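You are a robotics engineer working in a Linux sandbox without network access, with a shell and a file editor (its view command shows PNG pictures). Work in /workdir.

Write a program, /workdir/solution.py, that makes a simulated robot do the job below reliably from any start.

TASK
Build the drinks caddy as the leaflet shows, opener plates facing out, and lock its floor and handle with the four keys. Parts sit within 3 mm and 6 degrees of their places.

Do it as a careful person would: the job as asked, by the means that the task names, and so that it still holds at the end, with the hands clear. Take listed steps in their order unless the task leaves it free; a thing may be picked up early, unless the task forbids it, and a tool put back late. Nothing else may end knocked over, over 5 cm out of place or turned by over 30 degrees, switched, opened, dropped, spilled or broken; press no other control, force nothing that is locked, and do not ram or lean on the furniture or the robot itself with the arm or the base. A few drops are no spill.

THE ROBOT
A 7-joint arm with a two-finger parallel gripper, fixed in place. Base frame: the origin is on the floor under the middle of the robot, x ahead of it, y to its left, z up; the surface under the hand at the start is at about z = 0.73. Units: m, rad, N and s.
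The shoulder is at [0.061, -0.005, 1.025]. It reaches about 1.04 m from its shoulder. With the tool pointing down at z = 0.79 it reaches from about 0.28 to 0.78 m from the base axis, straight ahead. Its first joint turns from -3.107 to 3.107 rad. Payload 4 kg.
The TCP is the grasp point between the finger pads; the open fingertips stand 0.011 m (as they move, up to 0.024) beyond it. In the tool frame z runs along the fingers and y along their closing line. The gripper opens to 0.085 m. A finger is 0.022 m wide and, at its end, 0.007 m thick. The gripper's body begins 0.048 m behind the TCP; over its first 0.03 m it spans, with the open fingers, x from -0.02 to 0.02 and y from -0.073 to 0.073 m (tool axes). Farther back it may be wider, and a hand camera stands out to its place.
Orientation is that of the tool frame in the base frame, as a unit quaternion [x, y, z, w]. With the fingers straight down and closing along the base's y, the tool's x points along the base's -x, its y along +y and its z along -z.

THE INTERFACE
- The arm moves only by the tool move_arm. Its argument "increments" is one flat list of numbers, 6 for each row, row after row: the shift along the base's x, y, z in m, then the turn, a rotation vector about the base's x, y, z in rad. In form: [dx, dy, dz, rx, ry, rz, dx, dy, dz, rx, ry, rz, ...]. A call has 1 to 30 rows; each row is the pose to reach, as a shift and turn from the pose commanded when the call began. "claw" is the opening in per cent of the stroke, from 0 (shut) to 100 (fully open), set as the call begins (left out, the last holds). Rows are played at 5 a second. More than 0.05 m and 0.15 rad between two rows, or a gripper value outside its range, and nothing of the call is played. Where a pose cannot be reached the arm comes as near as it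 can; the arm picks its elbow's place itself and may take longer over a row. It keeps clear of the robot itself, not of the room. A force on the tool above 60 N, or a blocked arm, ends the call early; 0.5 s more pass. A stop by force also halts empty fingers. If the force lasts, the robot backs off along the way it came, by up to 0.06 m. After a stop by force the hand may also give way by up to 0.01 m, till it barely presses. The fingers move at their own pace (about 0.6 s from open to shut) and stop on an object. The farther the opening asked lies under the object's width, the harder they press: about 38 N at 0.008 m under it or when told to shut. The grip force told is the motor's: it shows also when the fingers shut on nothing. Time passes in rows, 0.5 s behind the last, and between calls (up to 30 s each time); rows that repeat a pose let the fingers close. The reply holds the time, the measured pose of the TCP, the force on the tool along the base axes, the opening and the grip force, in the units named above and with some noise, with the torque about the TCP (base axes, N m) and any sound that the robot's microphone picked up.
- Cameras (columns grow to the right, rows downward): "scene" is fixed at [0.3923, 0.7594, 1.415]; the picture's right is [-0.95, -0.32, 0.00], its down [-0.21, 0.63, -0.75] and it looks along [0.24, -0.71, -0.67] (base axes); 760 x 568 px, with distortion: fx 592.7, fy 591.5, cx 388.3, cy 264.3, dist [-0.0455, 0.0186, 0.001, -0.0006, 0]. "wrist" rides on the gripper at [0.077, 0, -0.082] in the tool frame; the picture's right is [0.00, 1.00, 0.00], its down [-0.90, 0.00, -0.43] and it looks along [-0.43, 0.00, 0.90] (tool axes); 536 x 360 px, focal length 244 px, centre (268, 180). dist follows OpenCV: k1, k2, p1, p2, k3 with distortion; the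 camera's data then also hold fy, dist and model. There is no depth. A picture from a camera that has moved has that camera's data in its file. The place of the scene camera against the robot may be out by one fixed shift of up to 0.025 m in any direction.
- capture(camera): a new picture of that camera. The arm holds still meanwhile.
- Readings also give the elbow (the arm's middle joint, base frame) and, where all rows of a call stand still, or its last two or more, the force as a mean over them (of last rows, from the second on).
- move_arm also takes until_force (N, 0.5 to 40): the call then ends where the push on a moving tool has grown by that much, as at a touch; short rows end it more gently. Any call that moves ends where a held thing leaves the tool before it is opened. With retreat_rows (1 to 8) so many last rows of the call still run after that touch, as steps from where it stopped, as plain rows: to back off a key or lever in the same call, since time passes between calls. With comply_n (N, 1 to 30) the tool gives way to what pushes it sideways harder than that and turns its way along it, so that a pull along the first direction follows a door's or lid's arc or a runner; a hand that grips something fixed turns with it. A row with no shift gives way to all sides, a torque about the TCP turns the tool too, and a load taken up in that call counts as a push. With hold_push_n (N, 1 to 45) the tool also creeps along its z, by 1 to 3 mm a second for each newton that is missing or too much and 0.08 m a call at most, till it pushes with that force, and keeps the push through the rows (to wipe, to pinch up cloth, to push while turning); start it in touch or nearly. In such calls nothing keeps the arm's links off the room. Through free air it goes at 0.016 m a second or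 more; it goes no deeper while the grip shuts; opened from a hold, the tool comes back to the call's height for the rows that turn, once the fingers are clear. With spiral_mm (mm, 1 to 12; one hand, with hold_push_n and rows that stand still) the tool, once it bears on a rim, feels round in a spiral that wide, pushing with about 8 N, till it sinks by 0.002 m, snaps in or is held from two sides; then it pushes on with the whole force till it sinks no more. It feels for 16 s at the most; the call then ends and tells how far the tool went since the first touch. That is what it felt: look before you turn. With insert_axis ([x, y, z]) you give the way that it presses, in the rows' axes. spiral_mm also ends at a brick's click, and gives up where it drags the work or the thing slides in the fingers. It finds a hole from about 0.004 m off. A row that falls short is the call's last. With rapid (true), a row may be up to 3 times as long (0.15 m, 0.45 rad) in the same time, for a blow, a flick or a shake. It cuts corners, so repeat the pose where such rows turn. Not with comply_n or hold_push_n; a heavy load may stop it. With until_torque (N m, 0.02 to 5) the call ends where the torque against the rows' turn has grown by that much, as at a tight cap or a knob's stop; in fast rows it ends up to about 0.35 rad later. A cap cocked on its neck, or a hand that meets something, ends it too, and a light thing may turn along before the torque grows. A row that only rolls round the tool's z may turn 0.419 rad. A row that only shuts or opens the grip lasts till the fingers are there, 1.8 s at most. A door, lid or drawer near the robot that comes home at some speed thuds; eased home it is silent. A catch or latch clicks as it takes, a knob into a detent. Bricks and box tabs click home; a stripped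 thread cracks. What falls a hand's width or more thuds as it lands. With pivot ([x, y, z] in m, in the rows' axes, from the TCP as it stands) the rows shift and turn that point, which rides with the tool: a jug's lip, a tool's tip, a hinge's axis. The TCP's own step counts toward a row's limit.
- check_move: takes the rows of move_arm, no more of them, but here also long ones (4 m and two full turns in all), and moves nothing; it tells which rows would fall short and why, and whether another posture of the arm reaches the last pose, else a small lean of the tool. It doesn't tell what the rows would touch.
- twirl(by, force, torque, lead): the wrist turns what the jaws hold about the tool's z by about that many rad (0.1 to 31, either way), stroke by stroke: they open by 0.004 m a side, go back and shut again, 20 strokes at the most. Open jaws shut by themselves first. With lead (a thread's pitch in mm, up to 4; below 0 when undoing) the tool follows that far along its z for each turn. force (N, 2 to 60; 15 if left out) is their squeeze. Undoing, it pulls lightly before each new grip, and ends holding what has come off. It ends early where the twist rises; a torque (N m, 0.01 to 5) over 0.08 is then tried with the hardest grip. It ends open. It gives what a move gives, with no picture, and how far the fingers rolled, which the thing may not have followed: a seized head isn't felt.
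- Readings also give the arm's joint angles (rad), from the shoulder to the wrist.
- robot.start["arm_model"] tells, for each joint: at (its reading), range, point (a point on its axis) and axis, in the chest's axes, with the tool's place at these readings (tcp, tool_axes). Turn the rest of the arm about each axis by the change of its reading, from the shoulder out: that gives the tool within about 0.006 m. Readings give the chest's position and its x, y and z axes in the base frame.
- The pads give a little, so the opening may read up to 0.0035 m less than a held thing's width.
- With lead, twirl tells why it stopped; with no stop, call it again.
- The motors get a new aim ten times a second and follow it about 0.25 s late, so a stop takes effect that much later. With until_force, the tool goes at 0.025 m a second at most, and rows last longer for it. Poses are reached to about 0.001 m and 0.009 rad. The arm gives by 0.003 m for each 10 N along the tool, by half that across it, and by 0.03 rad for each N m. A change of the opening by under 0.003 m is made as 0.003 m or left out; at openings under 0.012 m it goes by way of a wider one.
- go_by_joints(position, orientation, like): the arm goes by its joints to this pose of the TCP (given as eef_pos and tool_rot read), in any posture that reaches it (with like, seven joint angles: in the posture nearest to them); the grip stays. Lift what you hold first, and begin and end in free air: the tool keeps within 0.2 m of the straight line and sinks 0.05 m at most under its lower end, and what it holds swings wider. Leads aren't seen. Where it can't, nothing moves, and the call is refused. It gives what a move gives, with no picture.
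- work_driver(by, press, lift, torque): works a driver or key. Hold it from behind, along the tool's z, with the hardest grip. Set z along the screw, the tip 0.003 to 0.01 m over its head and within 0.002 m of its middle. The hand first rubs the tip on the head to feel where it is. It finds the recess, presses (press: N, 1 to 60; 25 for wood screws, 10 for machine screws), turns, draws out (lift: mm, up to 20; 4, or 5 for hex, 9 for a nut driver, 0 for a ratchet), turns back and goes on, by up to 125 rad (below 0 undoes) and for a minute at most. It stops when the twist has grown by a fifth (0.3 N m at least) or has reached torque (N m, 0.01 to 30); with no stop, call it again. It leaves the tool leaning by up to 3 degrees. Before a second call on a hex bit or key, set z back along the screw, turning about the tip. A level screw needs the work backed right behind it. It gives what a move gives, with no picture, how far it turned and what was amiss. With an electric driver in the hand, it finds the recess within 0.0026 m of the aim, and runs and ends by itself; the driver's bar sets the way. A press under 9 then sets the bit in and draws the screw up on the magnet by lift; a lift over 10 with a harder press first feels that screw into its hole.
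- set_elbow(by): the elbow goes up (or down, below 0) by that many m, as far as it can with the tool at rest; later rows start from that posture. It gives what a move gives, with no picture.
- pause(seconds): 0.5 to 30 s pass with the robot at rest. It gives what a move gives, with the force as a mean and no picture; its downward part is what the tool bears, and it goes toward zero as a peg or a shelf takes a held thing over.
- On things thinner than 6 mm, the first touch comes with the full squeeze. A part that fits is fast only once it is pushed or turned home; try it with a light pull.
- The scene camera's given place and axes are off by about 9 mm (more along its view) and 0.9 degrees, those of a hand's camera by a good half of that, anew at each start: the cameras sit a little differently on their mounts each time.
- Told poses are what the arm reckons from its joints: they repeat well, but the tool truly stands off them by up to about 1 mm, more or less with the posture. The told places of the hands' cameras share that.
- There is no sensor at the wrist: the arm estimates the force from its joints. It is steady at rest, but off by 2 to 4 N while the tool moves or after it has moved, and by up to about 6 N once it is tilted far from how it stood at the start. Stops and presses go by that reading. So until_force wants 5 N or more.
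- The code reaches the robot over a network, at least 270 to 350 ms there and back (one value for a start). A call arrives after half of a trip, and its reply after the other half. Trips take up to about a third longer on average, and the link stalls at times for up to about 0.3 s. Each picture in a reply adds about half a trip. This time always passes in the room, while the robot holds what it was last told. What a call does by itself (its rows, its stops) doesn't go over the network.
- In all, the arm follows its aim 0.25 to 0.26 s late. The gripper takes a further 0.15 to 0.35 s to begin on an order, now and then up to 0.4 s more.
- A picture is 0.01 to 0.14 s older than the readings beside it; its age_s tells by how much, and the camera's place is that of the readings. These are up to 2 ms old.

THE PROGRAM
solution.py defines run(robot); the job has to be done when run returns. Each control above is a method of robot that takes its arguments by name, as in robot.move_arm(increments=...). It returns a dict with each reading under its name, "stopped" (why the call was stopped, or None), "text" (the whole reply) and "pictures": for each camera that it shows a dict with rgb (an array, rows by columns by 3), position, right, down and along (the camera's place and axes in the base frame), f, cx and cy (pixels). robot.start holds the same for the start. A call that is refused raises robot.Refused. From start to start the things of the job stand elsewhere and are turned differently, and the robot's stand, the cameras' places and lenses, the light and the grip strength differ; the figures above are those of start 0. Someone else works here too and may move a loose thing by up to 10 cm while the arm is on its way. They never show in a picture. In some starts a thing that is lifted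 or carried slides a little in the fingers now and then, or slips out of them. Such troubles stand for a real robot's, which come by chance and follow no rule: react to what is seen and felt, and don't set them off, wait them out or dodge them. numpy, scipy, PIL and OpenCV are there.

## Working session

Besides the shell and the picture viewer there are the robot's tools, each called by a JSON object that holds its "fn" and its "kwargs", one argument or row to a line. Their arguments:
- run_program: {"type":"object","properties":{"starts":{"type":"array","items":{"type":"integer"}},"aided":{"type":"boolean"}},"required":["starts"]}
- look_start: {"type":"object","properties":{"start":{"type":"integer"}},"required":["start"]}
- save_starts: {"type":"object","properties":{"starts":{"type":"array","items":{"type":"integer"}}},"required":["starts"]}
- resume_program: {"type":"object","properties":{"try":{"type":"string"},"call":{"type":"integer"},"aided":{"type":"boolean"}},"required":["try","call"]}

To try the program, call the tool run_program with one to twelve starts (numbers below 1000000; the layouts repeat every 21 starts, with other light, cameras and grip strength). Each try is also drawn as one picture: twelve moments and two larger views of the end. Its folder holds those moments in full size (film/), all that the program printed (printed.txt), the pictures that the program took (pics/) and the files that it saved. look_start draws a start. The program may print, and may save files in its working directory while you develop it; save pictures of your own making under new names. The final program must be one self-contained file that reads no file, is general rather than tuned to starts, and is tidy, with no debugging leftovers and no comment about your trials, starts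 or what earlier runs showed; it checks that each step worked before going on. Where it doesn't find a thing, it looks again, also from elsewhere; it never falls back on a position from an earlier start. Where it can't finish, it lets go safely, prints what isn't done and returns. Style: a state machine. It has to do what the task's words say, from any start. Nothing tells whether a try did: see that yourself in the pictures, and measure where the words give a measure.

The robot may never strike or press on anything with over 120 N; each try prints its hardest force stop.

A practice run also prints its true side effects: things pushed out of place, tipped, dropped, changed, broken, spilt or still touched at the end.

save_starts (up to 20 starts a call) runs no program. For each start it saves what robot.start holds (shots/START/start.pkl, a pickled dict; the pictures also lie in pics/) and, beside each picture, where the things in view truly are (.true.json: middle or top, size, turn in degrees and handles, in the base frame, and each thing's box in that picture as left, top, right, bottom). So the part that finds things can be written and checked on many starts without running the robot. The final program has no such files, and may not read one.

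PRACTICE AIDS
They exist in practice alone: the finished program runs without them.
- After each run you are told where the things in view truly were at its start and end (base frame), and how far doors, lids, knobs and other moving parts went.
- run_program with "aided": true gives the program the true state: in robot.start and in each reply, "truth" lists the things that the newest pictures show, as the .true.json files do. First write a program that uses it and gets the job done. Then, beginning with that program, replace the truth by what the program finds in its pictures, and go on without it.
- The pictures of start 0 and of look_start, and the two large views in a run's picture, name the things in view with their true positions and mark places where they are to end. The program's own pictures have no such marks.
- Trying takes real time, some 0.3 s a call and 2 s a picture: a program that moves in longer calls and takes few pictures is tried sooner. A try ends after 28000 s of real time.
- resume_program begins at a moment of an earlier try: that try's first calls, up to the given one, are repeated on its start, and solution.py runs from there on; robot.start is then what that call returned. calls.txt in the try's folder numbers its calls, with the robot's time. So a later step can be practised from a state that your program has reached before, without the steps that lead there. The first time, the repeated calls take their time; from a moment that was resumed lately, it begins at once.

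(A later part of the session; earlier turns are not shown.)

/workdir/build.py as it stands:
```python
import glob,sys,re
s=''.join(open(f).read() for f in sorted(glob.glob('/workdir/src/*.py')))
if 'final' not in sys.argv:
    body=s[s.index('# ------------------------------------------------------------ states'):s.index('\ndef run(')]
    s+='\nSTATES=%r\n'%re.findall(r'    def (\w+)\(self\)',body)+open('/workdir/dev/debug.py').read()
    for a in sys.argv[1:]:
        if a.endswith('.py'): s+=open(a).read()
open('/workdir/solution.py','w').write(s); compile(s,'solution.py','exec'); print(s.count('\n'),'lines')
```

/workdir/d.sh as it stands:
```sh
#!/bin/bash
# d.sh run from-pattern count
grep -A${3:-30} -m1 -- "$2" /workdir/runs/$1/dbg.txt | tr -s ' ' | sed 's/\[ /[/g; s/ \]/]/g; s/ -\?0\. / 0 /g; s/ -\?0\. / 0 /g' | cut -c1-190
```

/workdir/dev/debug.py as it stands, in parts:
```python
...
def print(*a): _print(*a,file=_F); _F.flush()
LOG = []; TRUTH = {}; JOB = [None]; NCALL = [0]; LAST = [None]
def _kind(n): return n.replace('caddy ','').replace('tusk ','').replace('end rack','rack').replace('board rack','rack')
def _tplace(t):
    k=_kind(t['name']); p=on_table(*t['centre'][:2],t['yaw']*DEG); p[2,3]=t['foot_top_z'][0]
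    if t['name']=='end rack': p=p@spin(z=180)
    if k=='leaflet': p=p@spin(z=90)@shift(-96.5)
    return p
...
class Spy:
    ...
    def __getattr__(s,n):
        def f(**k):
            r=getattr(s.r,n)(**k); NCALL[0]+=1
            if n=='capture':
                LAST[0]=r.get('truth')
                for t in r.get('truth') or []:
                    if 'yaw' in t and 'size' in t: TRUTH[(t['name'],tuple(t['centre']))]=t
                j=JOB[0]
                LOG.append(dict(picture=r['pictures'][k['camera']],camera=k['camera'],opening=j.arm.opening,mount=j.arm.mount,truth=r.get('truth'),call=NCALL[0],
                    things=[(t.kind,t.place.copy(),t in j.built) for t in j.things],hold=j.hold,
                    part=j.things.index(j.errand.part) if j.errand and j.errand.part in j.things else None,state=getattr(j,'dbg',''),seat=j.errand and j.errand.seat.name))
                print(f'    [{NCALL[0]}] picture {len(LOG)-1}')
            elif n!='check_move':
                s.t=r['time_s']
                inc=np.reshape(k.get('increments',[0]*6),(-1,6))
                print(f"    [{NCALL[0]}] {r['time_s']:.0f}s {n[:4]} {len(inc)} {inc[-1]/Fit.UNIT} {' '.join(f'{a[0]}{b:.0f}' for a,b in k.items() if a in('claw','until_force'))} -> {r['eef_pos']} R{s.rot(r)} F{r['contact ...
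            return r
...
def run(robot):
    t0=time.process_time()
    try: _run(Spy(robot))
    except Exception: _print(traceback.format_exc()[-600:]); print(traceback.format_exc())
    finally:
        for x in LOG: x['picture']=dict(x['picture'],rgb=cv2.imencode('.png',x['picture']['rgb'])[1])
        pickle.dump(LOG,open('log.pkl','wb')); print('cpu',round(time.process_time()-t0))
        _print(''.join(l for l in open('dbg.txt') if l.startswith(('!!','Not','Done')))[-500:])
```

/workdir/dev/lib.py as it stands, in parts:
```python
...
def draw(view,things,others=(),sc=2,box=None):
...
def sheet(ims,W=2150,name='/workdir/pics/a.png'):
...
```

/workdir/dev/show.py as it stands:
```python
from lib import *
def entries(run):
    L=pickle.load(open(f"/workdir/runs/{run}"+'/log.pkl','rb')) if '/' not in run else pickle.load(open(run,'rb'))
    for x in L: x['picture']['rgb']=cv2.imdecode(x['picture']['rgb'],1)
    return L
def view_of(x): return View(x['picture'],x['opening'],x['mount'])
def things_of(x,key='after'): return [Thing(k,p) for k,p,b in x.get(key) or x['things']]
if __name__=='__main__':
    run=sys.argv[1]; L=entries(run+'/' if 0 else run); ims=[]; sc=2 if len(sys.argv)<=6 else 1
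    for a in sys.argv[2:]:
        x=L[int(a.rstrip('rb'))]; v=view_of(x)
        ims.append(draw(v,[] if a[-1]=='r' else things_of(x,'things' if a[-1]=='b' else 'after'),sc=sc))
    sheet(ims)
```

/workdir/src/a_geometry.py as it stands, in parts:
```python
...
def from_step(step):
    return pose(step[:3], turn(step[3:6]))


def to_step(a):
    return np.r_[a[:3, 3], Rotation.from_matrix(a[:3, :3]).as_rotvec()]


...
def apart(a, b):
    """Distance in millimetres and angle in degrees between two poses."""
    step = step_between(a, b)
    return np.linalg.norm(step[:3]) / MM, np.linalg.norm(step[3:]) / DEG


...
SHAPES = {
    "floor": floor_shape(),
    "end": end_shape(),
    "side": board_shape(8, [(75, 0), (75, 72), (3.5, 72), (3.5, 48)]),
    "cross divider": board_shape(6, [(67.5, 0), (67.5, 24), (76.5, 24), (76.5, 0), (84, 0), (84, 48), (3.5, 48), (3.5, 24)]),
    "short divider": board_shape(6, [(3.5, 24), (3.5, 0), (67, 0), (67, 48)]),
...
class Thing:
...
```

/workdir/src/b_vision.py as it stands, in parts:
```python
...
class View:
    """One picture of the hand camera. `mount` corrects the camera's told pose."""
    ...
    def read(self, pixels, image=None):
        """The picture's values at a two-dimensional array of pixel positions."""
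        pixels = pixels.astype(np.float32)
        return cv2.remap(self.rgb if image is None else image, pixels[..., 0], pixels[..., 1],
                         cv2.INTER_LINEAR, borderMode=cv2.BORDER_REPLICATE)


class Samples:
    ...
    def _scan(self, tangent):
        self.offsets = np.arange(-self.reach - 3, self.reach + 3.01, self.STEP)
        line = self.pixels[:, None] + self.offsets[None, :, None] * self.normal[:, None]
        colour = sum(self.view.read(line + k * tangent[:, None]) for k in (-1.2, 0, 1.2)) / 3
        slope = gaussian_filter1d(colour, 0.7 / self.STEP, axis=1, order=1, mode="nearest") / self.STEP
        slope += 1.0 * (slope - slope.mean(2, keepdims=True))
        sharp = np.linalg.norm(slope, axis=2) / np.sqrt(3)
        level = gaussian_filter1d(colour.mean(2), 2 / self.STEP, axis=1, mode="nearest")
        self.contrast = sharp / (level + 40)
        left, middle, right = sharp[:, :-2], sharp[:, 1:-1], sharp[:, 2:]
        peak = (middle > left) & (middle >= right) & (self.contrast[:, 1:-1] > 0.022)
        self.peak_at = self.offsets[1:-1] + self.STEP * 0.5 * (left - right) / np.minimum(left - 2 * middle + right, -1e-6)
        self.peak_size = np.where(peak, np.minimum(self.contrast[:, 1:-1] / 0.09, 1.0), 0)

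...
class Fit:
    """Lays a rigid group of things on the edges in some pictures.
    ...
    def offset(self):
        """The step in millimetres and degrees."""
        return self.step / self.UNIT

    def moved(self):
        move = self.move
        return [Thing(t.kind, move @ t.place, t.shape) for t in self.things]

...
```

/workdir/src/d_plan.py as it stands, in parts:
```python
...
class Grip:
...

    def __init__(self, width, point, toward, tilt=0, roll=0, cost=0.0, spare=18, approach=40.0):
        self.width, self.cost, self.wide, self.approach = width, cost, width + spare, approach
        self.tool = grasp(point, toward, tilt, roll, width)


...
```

View /workdir/pics/a.png

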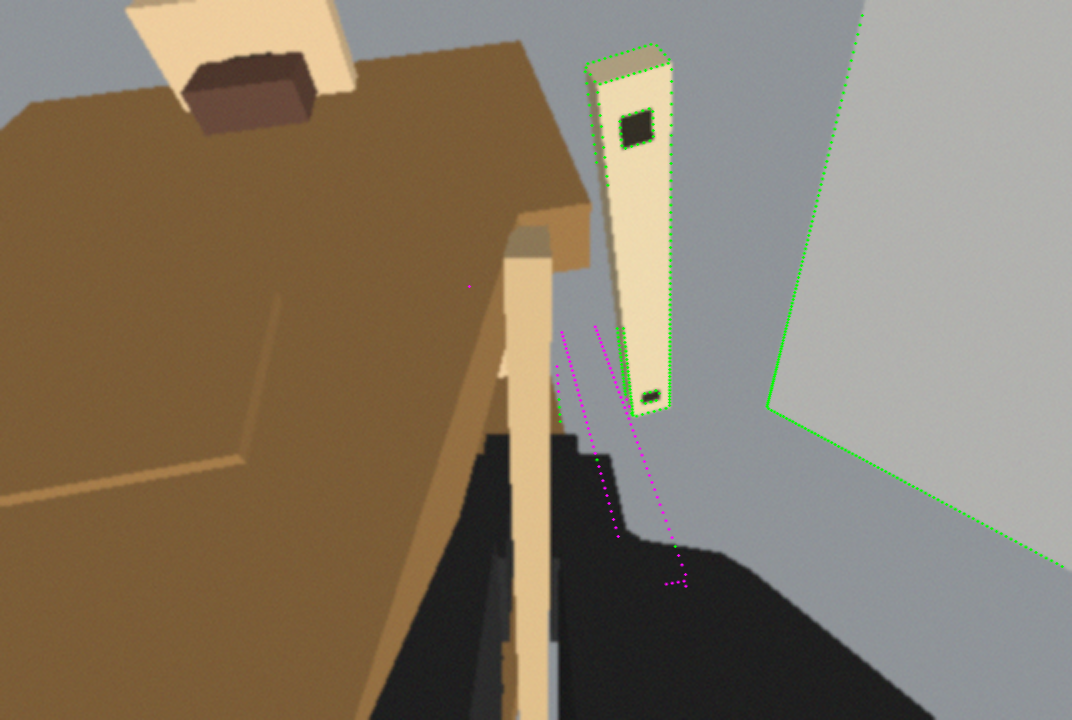

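```bash
cd /workdir; python - <<'E'
s=open('src/b_vision.py').read()
s=s.replace("return [Thing(t.kind, move @ t.place, t.shape) for t in self.things]","return [Thing(t.kind, from_step(to_step(move @ t.place)), t.shape) for t in self.things]")
open('src/b_vision.py','w').write(s)
E
python build.py; cd dev; for s in 4 14; do python mock.py $s | tail -4; done; grep -E "seated|==" ../runs/mock4/dbg.txt | cut -c1-150
```

```text
1236 lines

mock 4 256 calls 14 s

mock 14 250 calls 15 s
== left end: end at [0.564, 0.441, 0.738] merit 8.7 grip [  0.    0.  189.4] z [-0. -0. -1.]
    seated 0.92 158 [-0.39  0.01  0.35  0.1   0.08  0.03]
== right end: end at [0.577, -0.023, 0.738] merit 8.9 grip [ -0.    0.  189.4] z [ 0. -0. -1.]
    seated 0.91 158 [ 0.11  0.53 -0.41  0.16 -0.01  0.18]
== left floor key: key at [0.472, 0.07, 0.73] merit 6.0 grip [16.64  0.   49.77] z [-0.45 -0.   -0.89]
    seated 1.0 60 [-0.25 -0.16  0.27 -0.27  0.9   0.1 ]
== right floor key: key at [0.564, 0.039, 0.73] merit 5.8 grip [16.64  0.   49.77] z [-0.45 -0.   -0.89]
    seated 1.0 65 [ 0.11 -0.09  0.19 -0.15  0.12 -0.1 ]
== far side: side at [0.57, 0.497, 0.738] merit 8.3 grip [-0.   16.   76.48] z [ 0. -0. -1.]
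    seated 0.5 216 [ 4.11  0.41  4.84 -0.16 -2.55 -0.89]
== near side: side at [0.58, -0.079, 0.738] merit 8.8 grip [  0.   -16.    76.48] z [-0. -0. -1.]
    seated 0.61 131 [ 1.06 -2.47 -1.78  0.73 -0.64  0.27]
== cross divider: cross divider at [0.576, 0.549, 0.738] merit 2.5 grip [ 0.    5.08 52.91] z [-0.   -0.21 -0.98]
    seated 0.9 256 [-0.42  0.12  0.43 -0.34  0.44  0.02]
== short divider: short divider at [0.583, -0.131, 0.738] merit 8.7 grip [  0.   -35.67  57.61] z [-0.   -0.26 -0.97]
    seated 0.85 54 [ 0.04 -0.   -2.23 -0.12  0.01 -0.06]
== handle's first end: handle at [0.69, 0.212, 0.73] merit 3.4 grip [-36.11  -2.09  29.19] z [ 0.42  0.09 -0.9 ]
    seated 1.0 260 [-0.91  0.49  0.13  2.63 -0.68 -0.06]
== handle: handle at [0.557, 0.168, 0.902] merit 8.5 grip [47.83  0.   28.66] z [ 0.17 -0.   -0.98]
    seated 1.0 171 [ 0.27 -0.07 -0.01 -0.1   0.14  0.07]
== left handle key: key at [0.383, 0.047, 0.73] merit 6.3 grip [10.98  0.   48.93] z [-0.17 -0.   -0.98]
    seated 0.95 51 [ 0.32  0.19 -0.06  0.25 -0.16 -0.33]
== right handle key: key at [0.431, 0.413, 0.73] merit 6.0 grip [10.98  0.   48.93] z [-0.17 -0.   -0.98]
    seated 0.78 53 [ 0.21  0.21  0.17  0.29 -0.33 -0.28]
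```

```bash
cd /workdir; python - <<'E'
s=open('dev/debug.py').read()
s=s.replace("""                for t in r.get('truth') or []:
                    if 'yaw' in t and 'size' in t: TRUTH[(t['name'],tuple(t['centre']))]=t
                j=JOB[0]
""","""                j=JOB[0]
                for t in r.get('truth') or []:
                    if 'yaw' in t and 'size' in t:
                        if len(LOG)<9: TRUTH[(t['name'],tuple(t['centre']))]=t
                        elif _kind(t['name']) in SHAPES and j.things:
                            q=_tplace(t); d=min(apart(o.place,q)[0] for o in j.things if o.kind==_kind(t['name']))
                            if d>9: print(f"    ?? {t['name']} is {d:.0f} mm off the model: {t['centre']} yaw {t['yaw']} tilt {t['tilt']}")
""")
open('dev/debug.py','w').write(s)
E
python build.py; cat > s.sh <<'E'
#!/bin/bash
# s.sh run : short story of each try
for d in /workdir/runs/$1*; do echo "--- $(basename $d)"; grep -E "^==|seated|short |!!|\?\?|^Not|^Done|^cpu" $d/dbg.txt | sed 's/ at \[.*//; s/^== //' | tr -s ' ' | tr '\n' ' ' | sed 's/\[ /[/g; s/ \]/]/g' | fold -w 2000; echo; done
E
chmod +x s.sh
```

```text
1240 lines
```

{"fn": "run_program", "kwargs": {
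  "starts": [1,14,16,4],
  "aided": true
}}

```text
start 1: the program ran to its end; ended at 246 s after 148 calls; force stops 0; side effects: caddy key0 is still touched; picture: runs/015_start1/film.png
truly, at the start (base frame, m): caddy floor middle [0.56, 0.07, 0.742], turned -102.0 degrees; caddy end middle [0.49, 0.378, 0.844], turned 89.0 degrees; caddy side middle [0.491, 0.434, 0.774], turned -91.0 degrees; cross divider middle [0.492, 0.486, 0.762], turned -91.0 degrees; caddy end middle [0.614, -0.124, 0.844], turned -93.0 degrees; caddy side middle [0.611, -0.18, 0.774], turned -93.0 degrees; short divider middle [0.608, -0.232, 0.762], turned -93.0 degrees; caddy handle middle [0.643, 0.368, 0.739], turned -80.0 degrees; tusk key middle [0.44, 0.31, 0.751], turned 69.0 degrees; tusk key middle [0.374, 0.329, 0.751], turned 132.0 degrees; tusk key middle [0.424, 0.031, 0.751], turned 42.0 degrees; tusk key middle [0.349, -0.051, 0.751], turned 25.0 degrees; end rack middle [0.491, 0.43, 0.743], turned -91.0 degrees; key block middle [0.368, 0.12, 0.742], turned -90.0 degrees
truly, at the end (base frame, m): caddy floor middle [0.562, 0.069, 0.742], turned -103.0 degrees; caddy end middle [0.58, 0.145, 0.836], turned 76.0 degrees; caddy side middle [0.491, 0.434, 0.774], turned -91.0 degrees; cross divider middle [0.492, 0.486, 0.762], turned -91.0 degrees; caddy end middle [0.543, -0.009, 0.836], turned -104.0 degrees; caddy side middle [0.611, -0.18, 0.774], turned -93.0 degrees; short divider middle [0.608, -0.232, 0.762], turned -93.0 degrees; tusk key middle [0.538, -0.027, 0.775], turned 76.0 degrees; tusk key middle [0.424, 0.031, 0.751], turned 42.0 degrees; tusk key middle [0.349, -0.051, 0.751], turned 25.0 degrees; board rack middle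 [0.611, -0.176, 0.743], turned -93.0 degrees; key block middle [0.368, 0.12, 0.742], turned -90.0 degrees; caddy leaflet middle [0.813, 0.158, 0.863], turned -89.0 degrees; oil bottle middle [0.658, -0.43, 0.767], turned -90.0 degrees; polishing cloth middle [0.48, -0.48, 0.751], its own corners [[0.393, -0.446, 0.739], [0.439, -0.489, 0.732], [0.442, -0.533, 0.755], [0.603, -0.393, 0.731]], 28% lying open
!! retry the left floor key stops 22 mm short
!! retry the right floor key stops 19 mm short
!! retry the right floor key stops 19 mm short
!! retry the right floor key stops 19 mm short
!! retry the right floor key stops 19 mm short
!! retry the right floor key stops 19 mm short
!! trouble in insert : the right floor key stops 19 mm short
Not done: the right floor key stops 19 mm short

start 14: the program ran to its end; ended at 254 s after 156 calls; force stops 0; side effects: caddy key3 is still touched; picture: runs/015_start14/film.png
truly, at the start (base frame, m): caddy floor middle [0.545, 0.233, 0.742], turned 85.0 degrees; caddy end middle [0.571, 0.424, 0.844], turned 105.0 degrees; caddy side middle [0.556, 0.478, 0.774], turned -75.0 degrees; cross divider middle [0.542, 0.528, 0.762], turned -75.0 degrees; caddy end middle [0.549, -0.092, 0.844], turned -94.0 degrees; caddy side middle [0.546, -0.148, 0.774], turned -94.0 degrees; short divider middle [0.542, -0.2, 0.762], turned -94.0 degrees; caddy handle middle [0.675, 0.085, 0.739], turned -93.0 degrees; tusk key middle [0.423, 0.503, 0.751], turned -101.0 degrees; tusk key middle [0.361, 0.16, 0.751], turned 21.0 degrees; tusk key middle [0.42, -0.126, 0.751], turned -112.0 degrees; tusk key middle [0.405, 0.455, 0.751], turned -73.0 degrees; key block middle [0.418, 0.17, 0.742], turned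 -90.0 degrees; end rack middle [0.557, 0.474, 0.743], turned -75.0 degrees; caddy leaflet middle [0.863, 0.211, 0.863], turned -84.0 degrees
truly, at the end (base frame, m): caddy floor middle [0.545, 0.235, 0.742], turned 83.0 degrees; caddy end middle [0.555, 0.312, 0.836], turned 83.0 degrees; caddy side middle [0.556, 0.478, 0.774], turned -75.0 degrees; cross divider middle [0.542, 0.528, 0.762], turned -75.0 degrees; caddy end middle [0.536, 0.156, 0.836], turned -97.0 degrees; caddy side middle [0.546, -0.148, 0.774], turned -94.0 degrees; short divider middle [0.542, -0.2, 0.762], turned -94.0 degrees; caddy handle middle [0.675, 0.085, 0.739], turned -93.0 degrees; tusk key middle [0.423, 0.503, 0.751], turned -101.0 degrees; tusk key middle [0.361, 0.16, 0.751], turned 21.0 degrees; tusk key middle [0.534, 0.138, 0.775], turned -97.0 degrees; key block middle [0.418, 0.17, 0.742], turned -90.0 degrees; board rack middle [0.546, -0.144, 0.743], turned -94.0 degrees; caddy leaflet middle [0.863, 0.211, 0.863], turned -84.0 degrees; end rack middle [0.557, 0.474, 0.743], turned -75.0 degrees
!! retry the left floor key stops 22 mm short
!! retry the right floor key stops 20 mm short
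!! retry the right floor key stops 21 mm short
!! retry the right floor key stops 20 mm short
!! retry the right floor key stops 20 mm short
!! retry the right floor key stops 20 mm short
!! trouble in insert : the right floor key stops 20 mm short
Not done: the right floor key stops 20 mm short

start 16: the program ran to its end; ended at 214 s after 133 calls; force stops 0; side effects: caddy key2 is still touched; picture: runs/015_start16/film.png
truly, at the start (base frame, m): caddy floor middle [0.52, 0.049, 0.742], turned -91.0 degrees; caddy end middle [0.592, 0.328, 0.844], turned 85.0 degrees; caddy side middle [0.596, 0.384, 0.774], turned -95.0 degrees; cross divider middle [0.601, 0.436, 0.762], turned -95.0 degrees; caddy end middle [0.576, -0.167, 0.844], turned -111.0 degrees; caddy side middle [0.556, -0.22, 0.774], turned -111.0 degrees; short divider middle [0.537, -0.268, 0.762], turned -111.0 degrees; caddy handle middle [0.637, 0.151, 0.739], turned 87.0 degrees; tusk key middle [0.413, 0.238, 0.751], turned 57.0 degrees; tusk key middle [0.452, -0.14, 0.751], turned -149.0 degrees; tusk key middle [0.397, -0.222, 0.751], turned 28.0 degrees; tusk key middle [0.413, -0.096, 0.751], turned -128.0 degrees; board rack middle [0.557, -0.216, 0.743], turned -111.0 degrees; oil bottle middle [0.658, -0.48, 0.767], turned -90.0 degrees; polishing cloth middle [0.48, -0.53, 0.751], its own corners [[0.392, -0.496, 0.739], [0.439, -0.539, 0.732], [0.442, -0.583, 0.755], [0.603, -0.443, 0.731]], 28% lying open; caddy leaflet middle [0.793, -0.023, 0.863], turned -96.0 degrees
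truly, at the end (base frame, m): caddy floor middle [0.524, 0.048, 0.742], turned -93.0 degrees; caddy end middle [0.528, 0.125, 0.836], turned 87.0 degrees; caddy side middle [0.596, 0.384, 0.774], turned -95.0 degrees; cross divider middle [0.601, 0.436, 0.762], turned -95.0 degrees; caddy end middle [0.52, -0.031, 0.836], turned -93.0 degrees; caddy side middle [0.556, -0.22, 0.774], turned -111.0 degrees; short divider middle [0.537, -0.268, 0.762], turned -111.0 degrees; caddy handle middle [0.637, 0.151, 0.739], turned 87.0 degrees; tusk key middle [0.528, 0.141, 0.753], turned 87.0 degrees; tusk key middle [0.452, -0.14, 0.751], turned -149.0 degrees; tusk key middle [0.519, -0.051, 0.775], turned -93.0 degrees; tusk key middle [0.413, -0.096, 0.751], turned -128.0 degrees; board rack middle [0.557, -0.216, 0.743], turned -111.0 degrees; key block middle [0.368, 0.07, 0.742], turned -90.0 degrees; caddy leaflet middle [0.793, -0.023, 0.863], turned -96.0 degrees
!! retry the right floor key stops 21 mm short
!! retry the right floor key stops 20 mm short
!! retry the right floor key stops 21 mm short
!! retry the right floor key stops 20 mm short
!! retry the right floor key stops 21 mm short
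!! trouble in insert : the right floor key stops 21 mm short
Not done: the right floor key stops 21 mm short

start 4: the program ran to its end; ended at 204 s after 134 calls; force stops 0; side effects: caddy key3 is still touched; picture: runs/015_start4/film.png
truly, at the start (base frame, m): caddy floor middle [0.557, 0.245, 0.742], turned -90.0 degrees; caddy end middle [0.564, 0.441, 0.844], turned 84.0 degrees; caddy side middle [0.57, 0.497, 0.774], turned -96.0 degrees; cross divider middle [0.576, 0.549, 0.762], turned -96.0 degrees; caddy end middle [0.577, -0.023, 0.844], turned -87.0 degrees; caddy side middle [0.58, -0.079, 0.774], turned -87.0 degrees; short divider middle [0.583, -0.131, 0.762], turned -87.0 degrees; caddy handle middle [0.69, 0.212, 0.739], turned -81.0 degrees; tusk key middle [0.431, 0.413, 0.751], turned 130.0 degrees; tusk key middle [0.564, 0.039, 0.751], turned -167.0 degrees; tusk key middle [0.383, 0.047, 0.751], turned -106.0 degrees; tusk key middle [0.472, 0.07, 0.751], turned 2.0 degrees; key block middle [0.418, 0.22, 0.742], turned -90.0 degrees; end rack middle [0.57, 0.493, 0.743], turned -96.0 degrees; caddy leaflet middle [0.874, 0.269, 0.863], turned -79.0 degrees; board rack middle [0.58, -0.075, 0.743], turned -87.0 degrees
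truly, at the end (base frame, m): caddy floor middle [0.558, 0.242, 0.742], turned -92.0 degrees; caddy end middle [0.56, 0.32, 0.836], turned 88.0 degrees; caddy side middle [0.57, 0.497, 0.774], turned -96.0 degrees; cross divider middle [0.576, 0.549, 0.762], turned -96.0 degrees; caddy end middle [0.556, 0.165, 0.836], turned -92.0 degrees; caddy side middle [0.58, -0.079, 0.774], turned -87.0 degrees; short divider middle [0.583, -0.131, 0.762], turned -87.0 degrees; caddy handle middle [0.69, 0.212, 0.739], turned -81.0 degrees; tusk key middle [0.431, 0.413, 0.751], turned 130.0 degrees; tusk key middle [0.564, 0.039, 0.751], turned -167.0 degrees; tusk key middle [0.383, 0.047, 0.751], turned -106.0 degrees; tusk key middle [0.561, 0.34, 0.775], turned 88.0 degrees; end rack middle [0.57, 0.493, 0.743], turned -96.0 degrees; key block middle [0.418, 0.22, 0.742], turned -90.0 degrees; caddy leaflet middle [0.874, 0.269, 0.863], turned -79.0 degrees; board rack middle [0.58, -0.075, 0.743], turned -87.0 degrees
!! retry the left floor key stops 21 mm short
!! retry the left floor key stops 22 mm short
!! retry the left floor key stops 21 mm short
!! retry the left floor key stops 21 mm short
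!! retry the left floor key stops 21 mm short
!! trouble in insert : the left floor key stops 21 mm short
Not done: the left floor key stops 21 mm short
```

```bash
cd /workdir; sed -i "s/if l.startswith(('!!','Not','Done')))/if l.startswith(('Not','Done')))/" dev/debug.py; ./d.sh 015_start4 "left floor key" 60 | tail -42 | head -32; grep -E "truth|seated" runs/015_start*/dbg.txt | cut -c1-170 | tr -s ' '
```

```text
 [87] picture 20
 refit_hold key x1 score 0.97 n61 off [-0.73 0.29 1.19 -0.01 -1.76 0.] sd [0.31 0.09 0.36 0.18 0.33 0.24]
 refit floor x3 score 0.95 n182 off [-0.91 0.16 0.03 0 0.01 -0.31] sd [0.1 0.1 0.11 0.03 0.03 0.07]
 [88] 156s move 1 [-0.32 -13.66 -4.88 1.69 -0.07 -0.3] -> [0.561, 0.3522, 0.8077] R[1.5 0 -0.] F[0.7, -1.9, -1.3] T[0.23, 0.21, -0.11] w28.0 el1.16 
 [89] 157s move 1 [0.11 -0.13 -0.1 0 0 -0.] -> [0.5614, 0.352, 0.8076] R[-0.1 0.1 -0.] F[0.6, -2.4, -1.6] T[0.32, 0.18, -0.03] w28.0 el1.16 
 [90] picture 21
 refit_hold key x1 score 0.76 n61 off [0. 0.29 0.22 -0.07 -0.75 0.11] sd [0.36 0.12 0.42 0.18 0.32 0.23]
 refit floor x3 score 1.00 n214 off [0.16 -0.08 -0.23 0 0.02 0.07] sd [0.08 0.09 0.09 0.03 0.03 0.06]
 [91] 159s move 1 [-0.33 -0.04 -0.02 0.78 0.02 0.01] -> [0.5612, 0.3521, 0.8079] R[0.7 -0.1 0.] F[0.5, -2.2, -2.0] T[0.33, 0.06, 0.04] w28.0 el1.16 
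 [92] 160s move 1 [-0.09 -0.01 -0.17 0 0 0.] -> [0.5612, 0.352, 0.8076] R[0. 0 0.] F[0.6, -2.2, -1.9] T[0.32, 0.06, 0.03] w28.0 el1.16 
 [93] picture 22
 refit_hold key x1 score 0.82 n61 off [-0.16 -0.03 0.19 0.02 -0.12 -0.08] sd [0.36 0.12 0.42 0.19 0.33 0.24]
 refit floor x3 score 0.99 n213 off [-0.29 0.02 -0.16 0 0.02 0.02] sd [0.09 0.09 0.1 0.03 0.03 0.06]
 [94] 162s move 1 [-0.09 -0.05 -0.16 0 0 -0.] -> [0.5609, 0.3521, 0.8064] R[0. 0 0.] F[0.6, -1.6, -1.2] T[0.3, 0.05, 0.05] w28.0 el1.16 
 insert
 [95] 164s move 14 [-0.05 -0.37 -28. 0 0 0.] u8 -> [0.5608, 0.3519, 0.8027] R[0. 0 0.] F[0.1, -1.8, -1.0] T[0.3, 0.03, -0.12] w28.0 el1.16 stopped in row 9: the force on the tool changed by 
 short 21.4
!! retry the left floor key stops 21 mm short
 [96] 165s move 1 [0.15 0.01 4.32 0.04 0 -0.04] -> [0.5616, 0.351, 0.8069] R[0. 0 0.] F[-0.2, -0.9, -3.1] T[0.18, -0.11, -0.11] w28.0 el1.16 
 align
 [97] picture 23
 refit_hold key x1 score 0.74 n60 off [0.02 -0.62 0.1 0.03 -0.04 -0.01] sd [0.37 0.12 0.43 0.18 0.32 0.24]
 refit floor x3 score 0.94 n213 off [0.14 0.41 0.11 0 0.01 -0.16] sd [0.08 0.09 0.09 0.03 0.03 0.06]
 [98] 167s move 1 [0.33 0.35 0.5 0 0 -0.] -> [0.5614, 0.3511, 0.8065] R[0. 0 0.] F[-0.1, -0.8, -2.9] T[0.19, -0.11, -0.12] w28.0 el1.16 
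 [99] picture 24
 refit_hold key x1 score 0.71 n45 off [-0.08 0.11 0.03 0.01 -0.2 -0.03] sd [0.44 0.13 0.52 0.19 0.44 0.25]
 refit floor x3 score 0.95 n213 off [0.01 -0.02 0.05 0 0.01 -0.01] sd [0.08 0.09 0.1 0.03 0.03 0.06]
 [100] 168s move 1 [-0.05 0.5 0.29 0 0 -0.] -> [0.5614, 0.3526, 0.8077] R[0. 0 0.] F[-0.2, -1.2, -2.2] T[0.21, -0.16, -0.05] w28.0 el1.16 
 [101] picture 25
 refit_hold key x1 score 0.83 n61 off [0.02 0.43 -0.02 0 -0.08 -0.] sd [0.35 0.12 0.41 0.18 0.32 0.24]
 refit floor x3 score 0.97 n211 off [-0.02 -0.47 -0.29 0 0.01 0.08] sd [0.09 0.09 0.1 0.03 0.03 0.06]
 [102] 170s move 1 [-0.09 -0.09 -0.41 0 0 0.] -> [0.5614, 0.3527, 0.8066] R[0. 0 0.] F[-0.1, -0.9, -1.8] T[0.17, -0.1, -0.08] w28.0 el1.16 
runs/015_start1/dbg.txt: seated 0.84 151 [-0.08 0.38 0.26 -0.04 0.04 0.1 ]
runs/015_start1/dbg.txt: truth floor [0.561, 0.068, 0.742] -103.0 t0: end[77, -2, 0]/0/t0 key[-67, 125, 0]/-35/t0 leaflet[121, -132, 0]/-76/t0
runs/015_start1/dbg.txt: seated 0.9 134 [ 1.33 -0.15 1.08 -0.32 -0.05 -0.04]
runs/015_start1/dbg.txt: truth floor [0.562, 0.068, 0.742] -104.0 t0: end[77, 1, 0]/0/t0 end[-78, 0, 0]/-180/t0 key[-69, 125, 0]/-34/t0 leaflet[123, -129, 0]/-75/t0
runs/015_start1/dbg.txt: seated 0.94 36 [-1.15 0.42 -0.94 0.36 0.28 0.79]
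runs/015_start1/dbg.txt: truth floor [0.562, 0.069, 0.742] -104.0 t0: end[77, 1, 0]/0/t0 end[-80, 0, 0]/-180/t0 key[93, 0, 2]/1/t0 key[-70, 125, 0]/-34/t0 leaflet[122, -
runs/015_start14/dbg.txt: seated 0.85 151 [ 0.17 -0.33 -0.85 -0.26 -0.11 -0.05]
runs/015_start14/dbg.txt: truth floor [0.546, 0.232, 0.742] 84.0 t0: end[78, -1, 0]/0/t0
runs/015_start14/dbg.txt: seated 0.9 152 [ 0.49 -0.51 0.94 -0.28 0.23 0.29]
runs/015_start14/dbg.txt: truth floor [0.545, 0.233, 0.742] 83.0 t0: end[78, -1, 0]/-0/t0 end[-78, 0, 0]/-180/t0
runs/015_start14/dbg.txt: seated 0.97 34 [-1.68 -0.19 -1.69 0.16 -0.76 -0.29]
runs/015_start14/dbg.txt: truth floor [0.545, 0.235, 0.742] 83.0 t0: end[77, -1, 0]/-0/t0 end[-80, -1, 0]/-180/t0 key[92, 0, 2]/1/t0
runs/015_start16/dbg.txt: seated 0.93 149 [ 0.55 0.51 2.09 0.36 -0.13 -0.09]
runs/015_start16/dbg.txt: truth floor [0.523, 0.046, 0.742] -93.0 t0: end[77, 0, 0]/-0/t0 handle[111, -108, 0]/-0/t0
runs/015_start16/dbg.txt: seated 0.92 152 [ 0.8 0.54 0.7 -0.34 0.27 -0.13]
runs/015_start16/dbg.txt: truth floor [0.524, 0.047, 0.742] -93.0 t0: end[77, 0, 0]/-0/t0 end[-78, 0, 0]/-180/t0 handle[110, -107, 0]/-0/t0
runs/015_start16/dbg.txt: seated 0.94 34 [-1.35 0.2 -1.36 0.28 -0.4 0.05]
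runs/015_start16/dbg.txt: truth floor [0.524, 0.048, 0.742] -93.0 t0: end[77, 0, 0]/-0/t0 end[-79, 0, 0]/-180/t0 handle[109, -107, 0]/-0/t0 key[92, 1, 2]/-0/t0
runs/015_start4/dbg.txt: seated 0.85 145 [ 0.28 0.56 -1.32 -0.2 -0.09 0.05]
runs/015_start4/dbg.txt: truth floor [0.559, 0.242, 0.742] -92.0 t0: end[78, 2, 0]/-0/t0 handle[-25, -132, 0]/-169/t0
runs/015_start4/dbg.txt: seated 0.9 149 [ 0.91 0.11 0.05 -0.13 -0. 0.02]
runs/015_start4/dbg.txt: truth floor [0.558, 0.242, 0.742] -92.0 t0: end[78, 1, 0]/-0/t0 end[-77, -1, 0]/-180/t0 handle[-25, -133, 0]/-169/t0
```

```bash
cd /workdir/dev; cat > t1.py <<'E'
from show import *
L=entries('015_start4'); ims=[]
for i in (19,22,23,25):
    x=L[i]; v=view_of(x); ims.append(draw(v,things_of(x),sc=4,box=(200,90,336,270)))
sheet(ims,2200)
g=[cv2.cvtColor(L[i]['picture']['rgb'],cv2.COLOR_RGB2GRAY).astype(np.float32) for i in range(21,28)]
for a,b in zip(g,g[1:]): print([np.round(cv2.phaseCorrelate(a[y0:y1,x0:x1].copy(),b[y0:y1,x0:x1].copy(),cv2.createHanningWindow((x1-x0,y1-y0),cv2.CV_32F))[0],2) for x0,y0,x1,y1 in((210,200,330,300),(150,280,390,360),(120,60,420,170))])
E
python t1.py
```

```text
[array([-0.06, -0.01]), array([0.08, 0.42]), array([1.49, 1.68])]
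[array([-0.01,  0.02]), array([-0.08,  0.87]), array([-0.47, -0.16])]
[array([0.03, 0.14]), array([0.01, 0.03]), array([-0.02, -0.03])]
[array([-0.05, -0.03]), array([ 0.1 , -0.67]), array([0.25, 0.79])]
[array([-0.05, -0.09]), array([-0.04,  1.14]), array([-0.09, -0.24])]
[array([0.08, 0.06]), array([-0.06, -0.02]), array([-0.07,  0.01])]
```

View /workdir/pics/a.png

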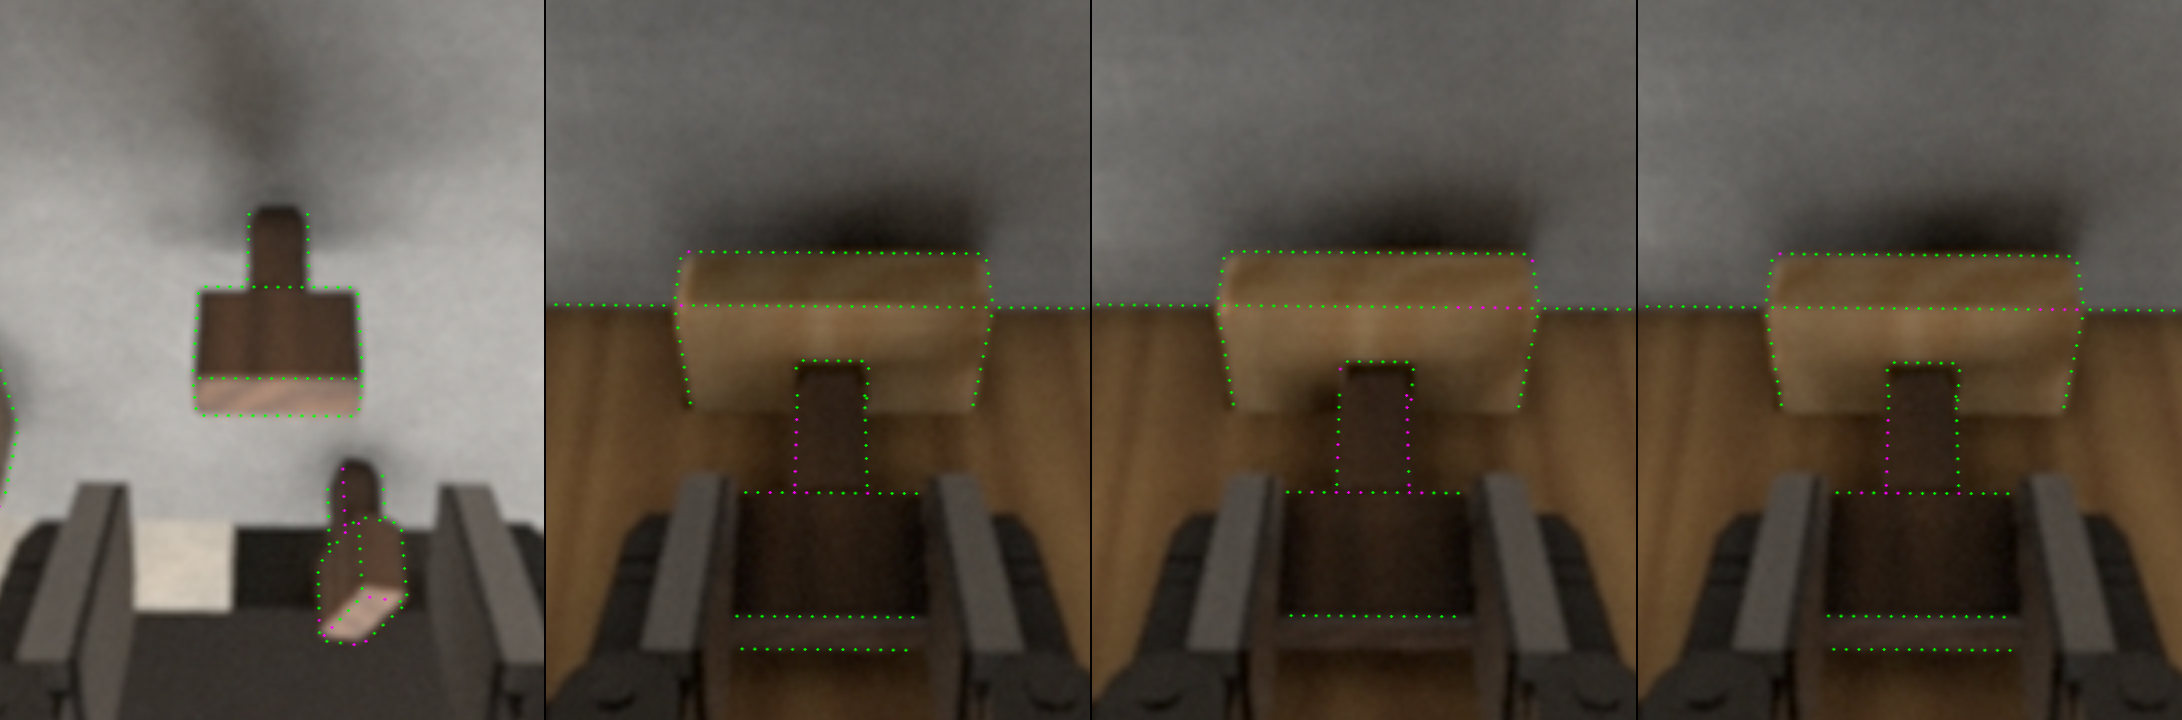

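```bash
cd /workdir/dev; cat > t2.py <<'E'
from show import *
import lib
src=open('/workdir/src/b_vision.py').read()
def setg(g):
    s=src.replace("        left, middle, right = sharp[:, :-2]","        lin=gaussian_filter1d((colour/255)**%f, 0.7 / self.STEP, axis=1, order=1, mode='nearest'); lin+=lin-lin.mean(2,keepdims=True); sharp=np.linalg.norm(lin,axis=2)*1e3\n        left, middle, right = sharp[:, :-2]"%g)
    exec(s,lib.__dict__)
R={r:entries(r) for r in('015_start1','015_start14','015_start16','015_start4')}
for g in (1,1.6,2.2,3):
    setg(g); o={}
    for r,L in R.items():
        for x in L:
            if x['state']=='approach':
                T=things_of(x,'things'); p=T[x['part']]; v=lib.View(x['picture'],x['opening'],x['mount'])
                f=lib.Fit([v],[p],[t for t in T if t is not p],p.place,[4,4,4,.03,.03,3],{0:6,1:6,5:4})
                o.setdefault(p.kind,[]).append(f.offset[2])
    print(g,{k:np.round(v,1) for k,v in o.items()})
E
python t2.py
```

```text
1 {'end': array([-0.4, -0.6, -1.4, -0.9, -0.1,  0.3, -2.9, -2.3]), 'key': array([-2.1, -2. , -2.2, -3.1, -2.6, -3. , -5.2])}
1.6 {'end': array([-0.4, -0.6, -1.1, -1.2, -0. ,  0.3, -1.9, -2.3]), 'key': array([-1.5, -1.6, -1.7, -2.2, -2. , -2.2, -3.8])}
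2.2 {'end': array([-0.4, -0.5, -1.1, -1.5, -0. ,  0.2, -1.7, -2.3]), 'key': array([-1. , -1.4, -1.2, -1.7, -1.6, -1.7, -2.9])}
3 {'end': array([-0.3, -0.5, -1. , -1.7, -0.1,  0.2, -1.5, -2.4]), 'key': array([-0.6, -1.1, -0.8, -1.1, -1.2, -1.3, -1.9])}
```

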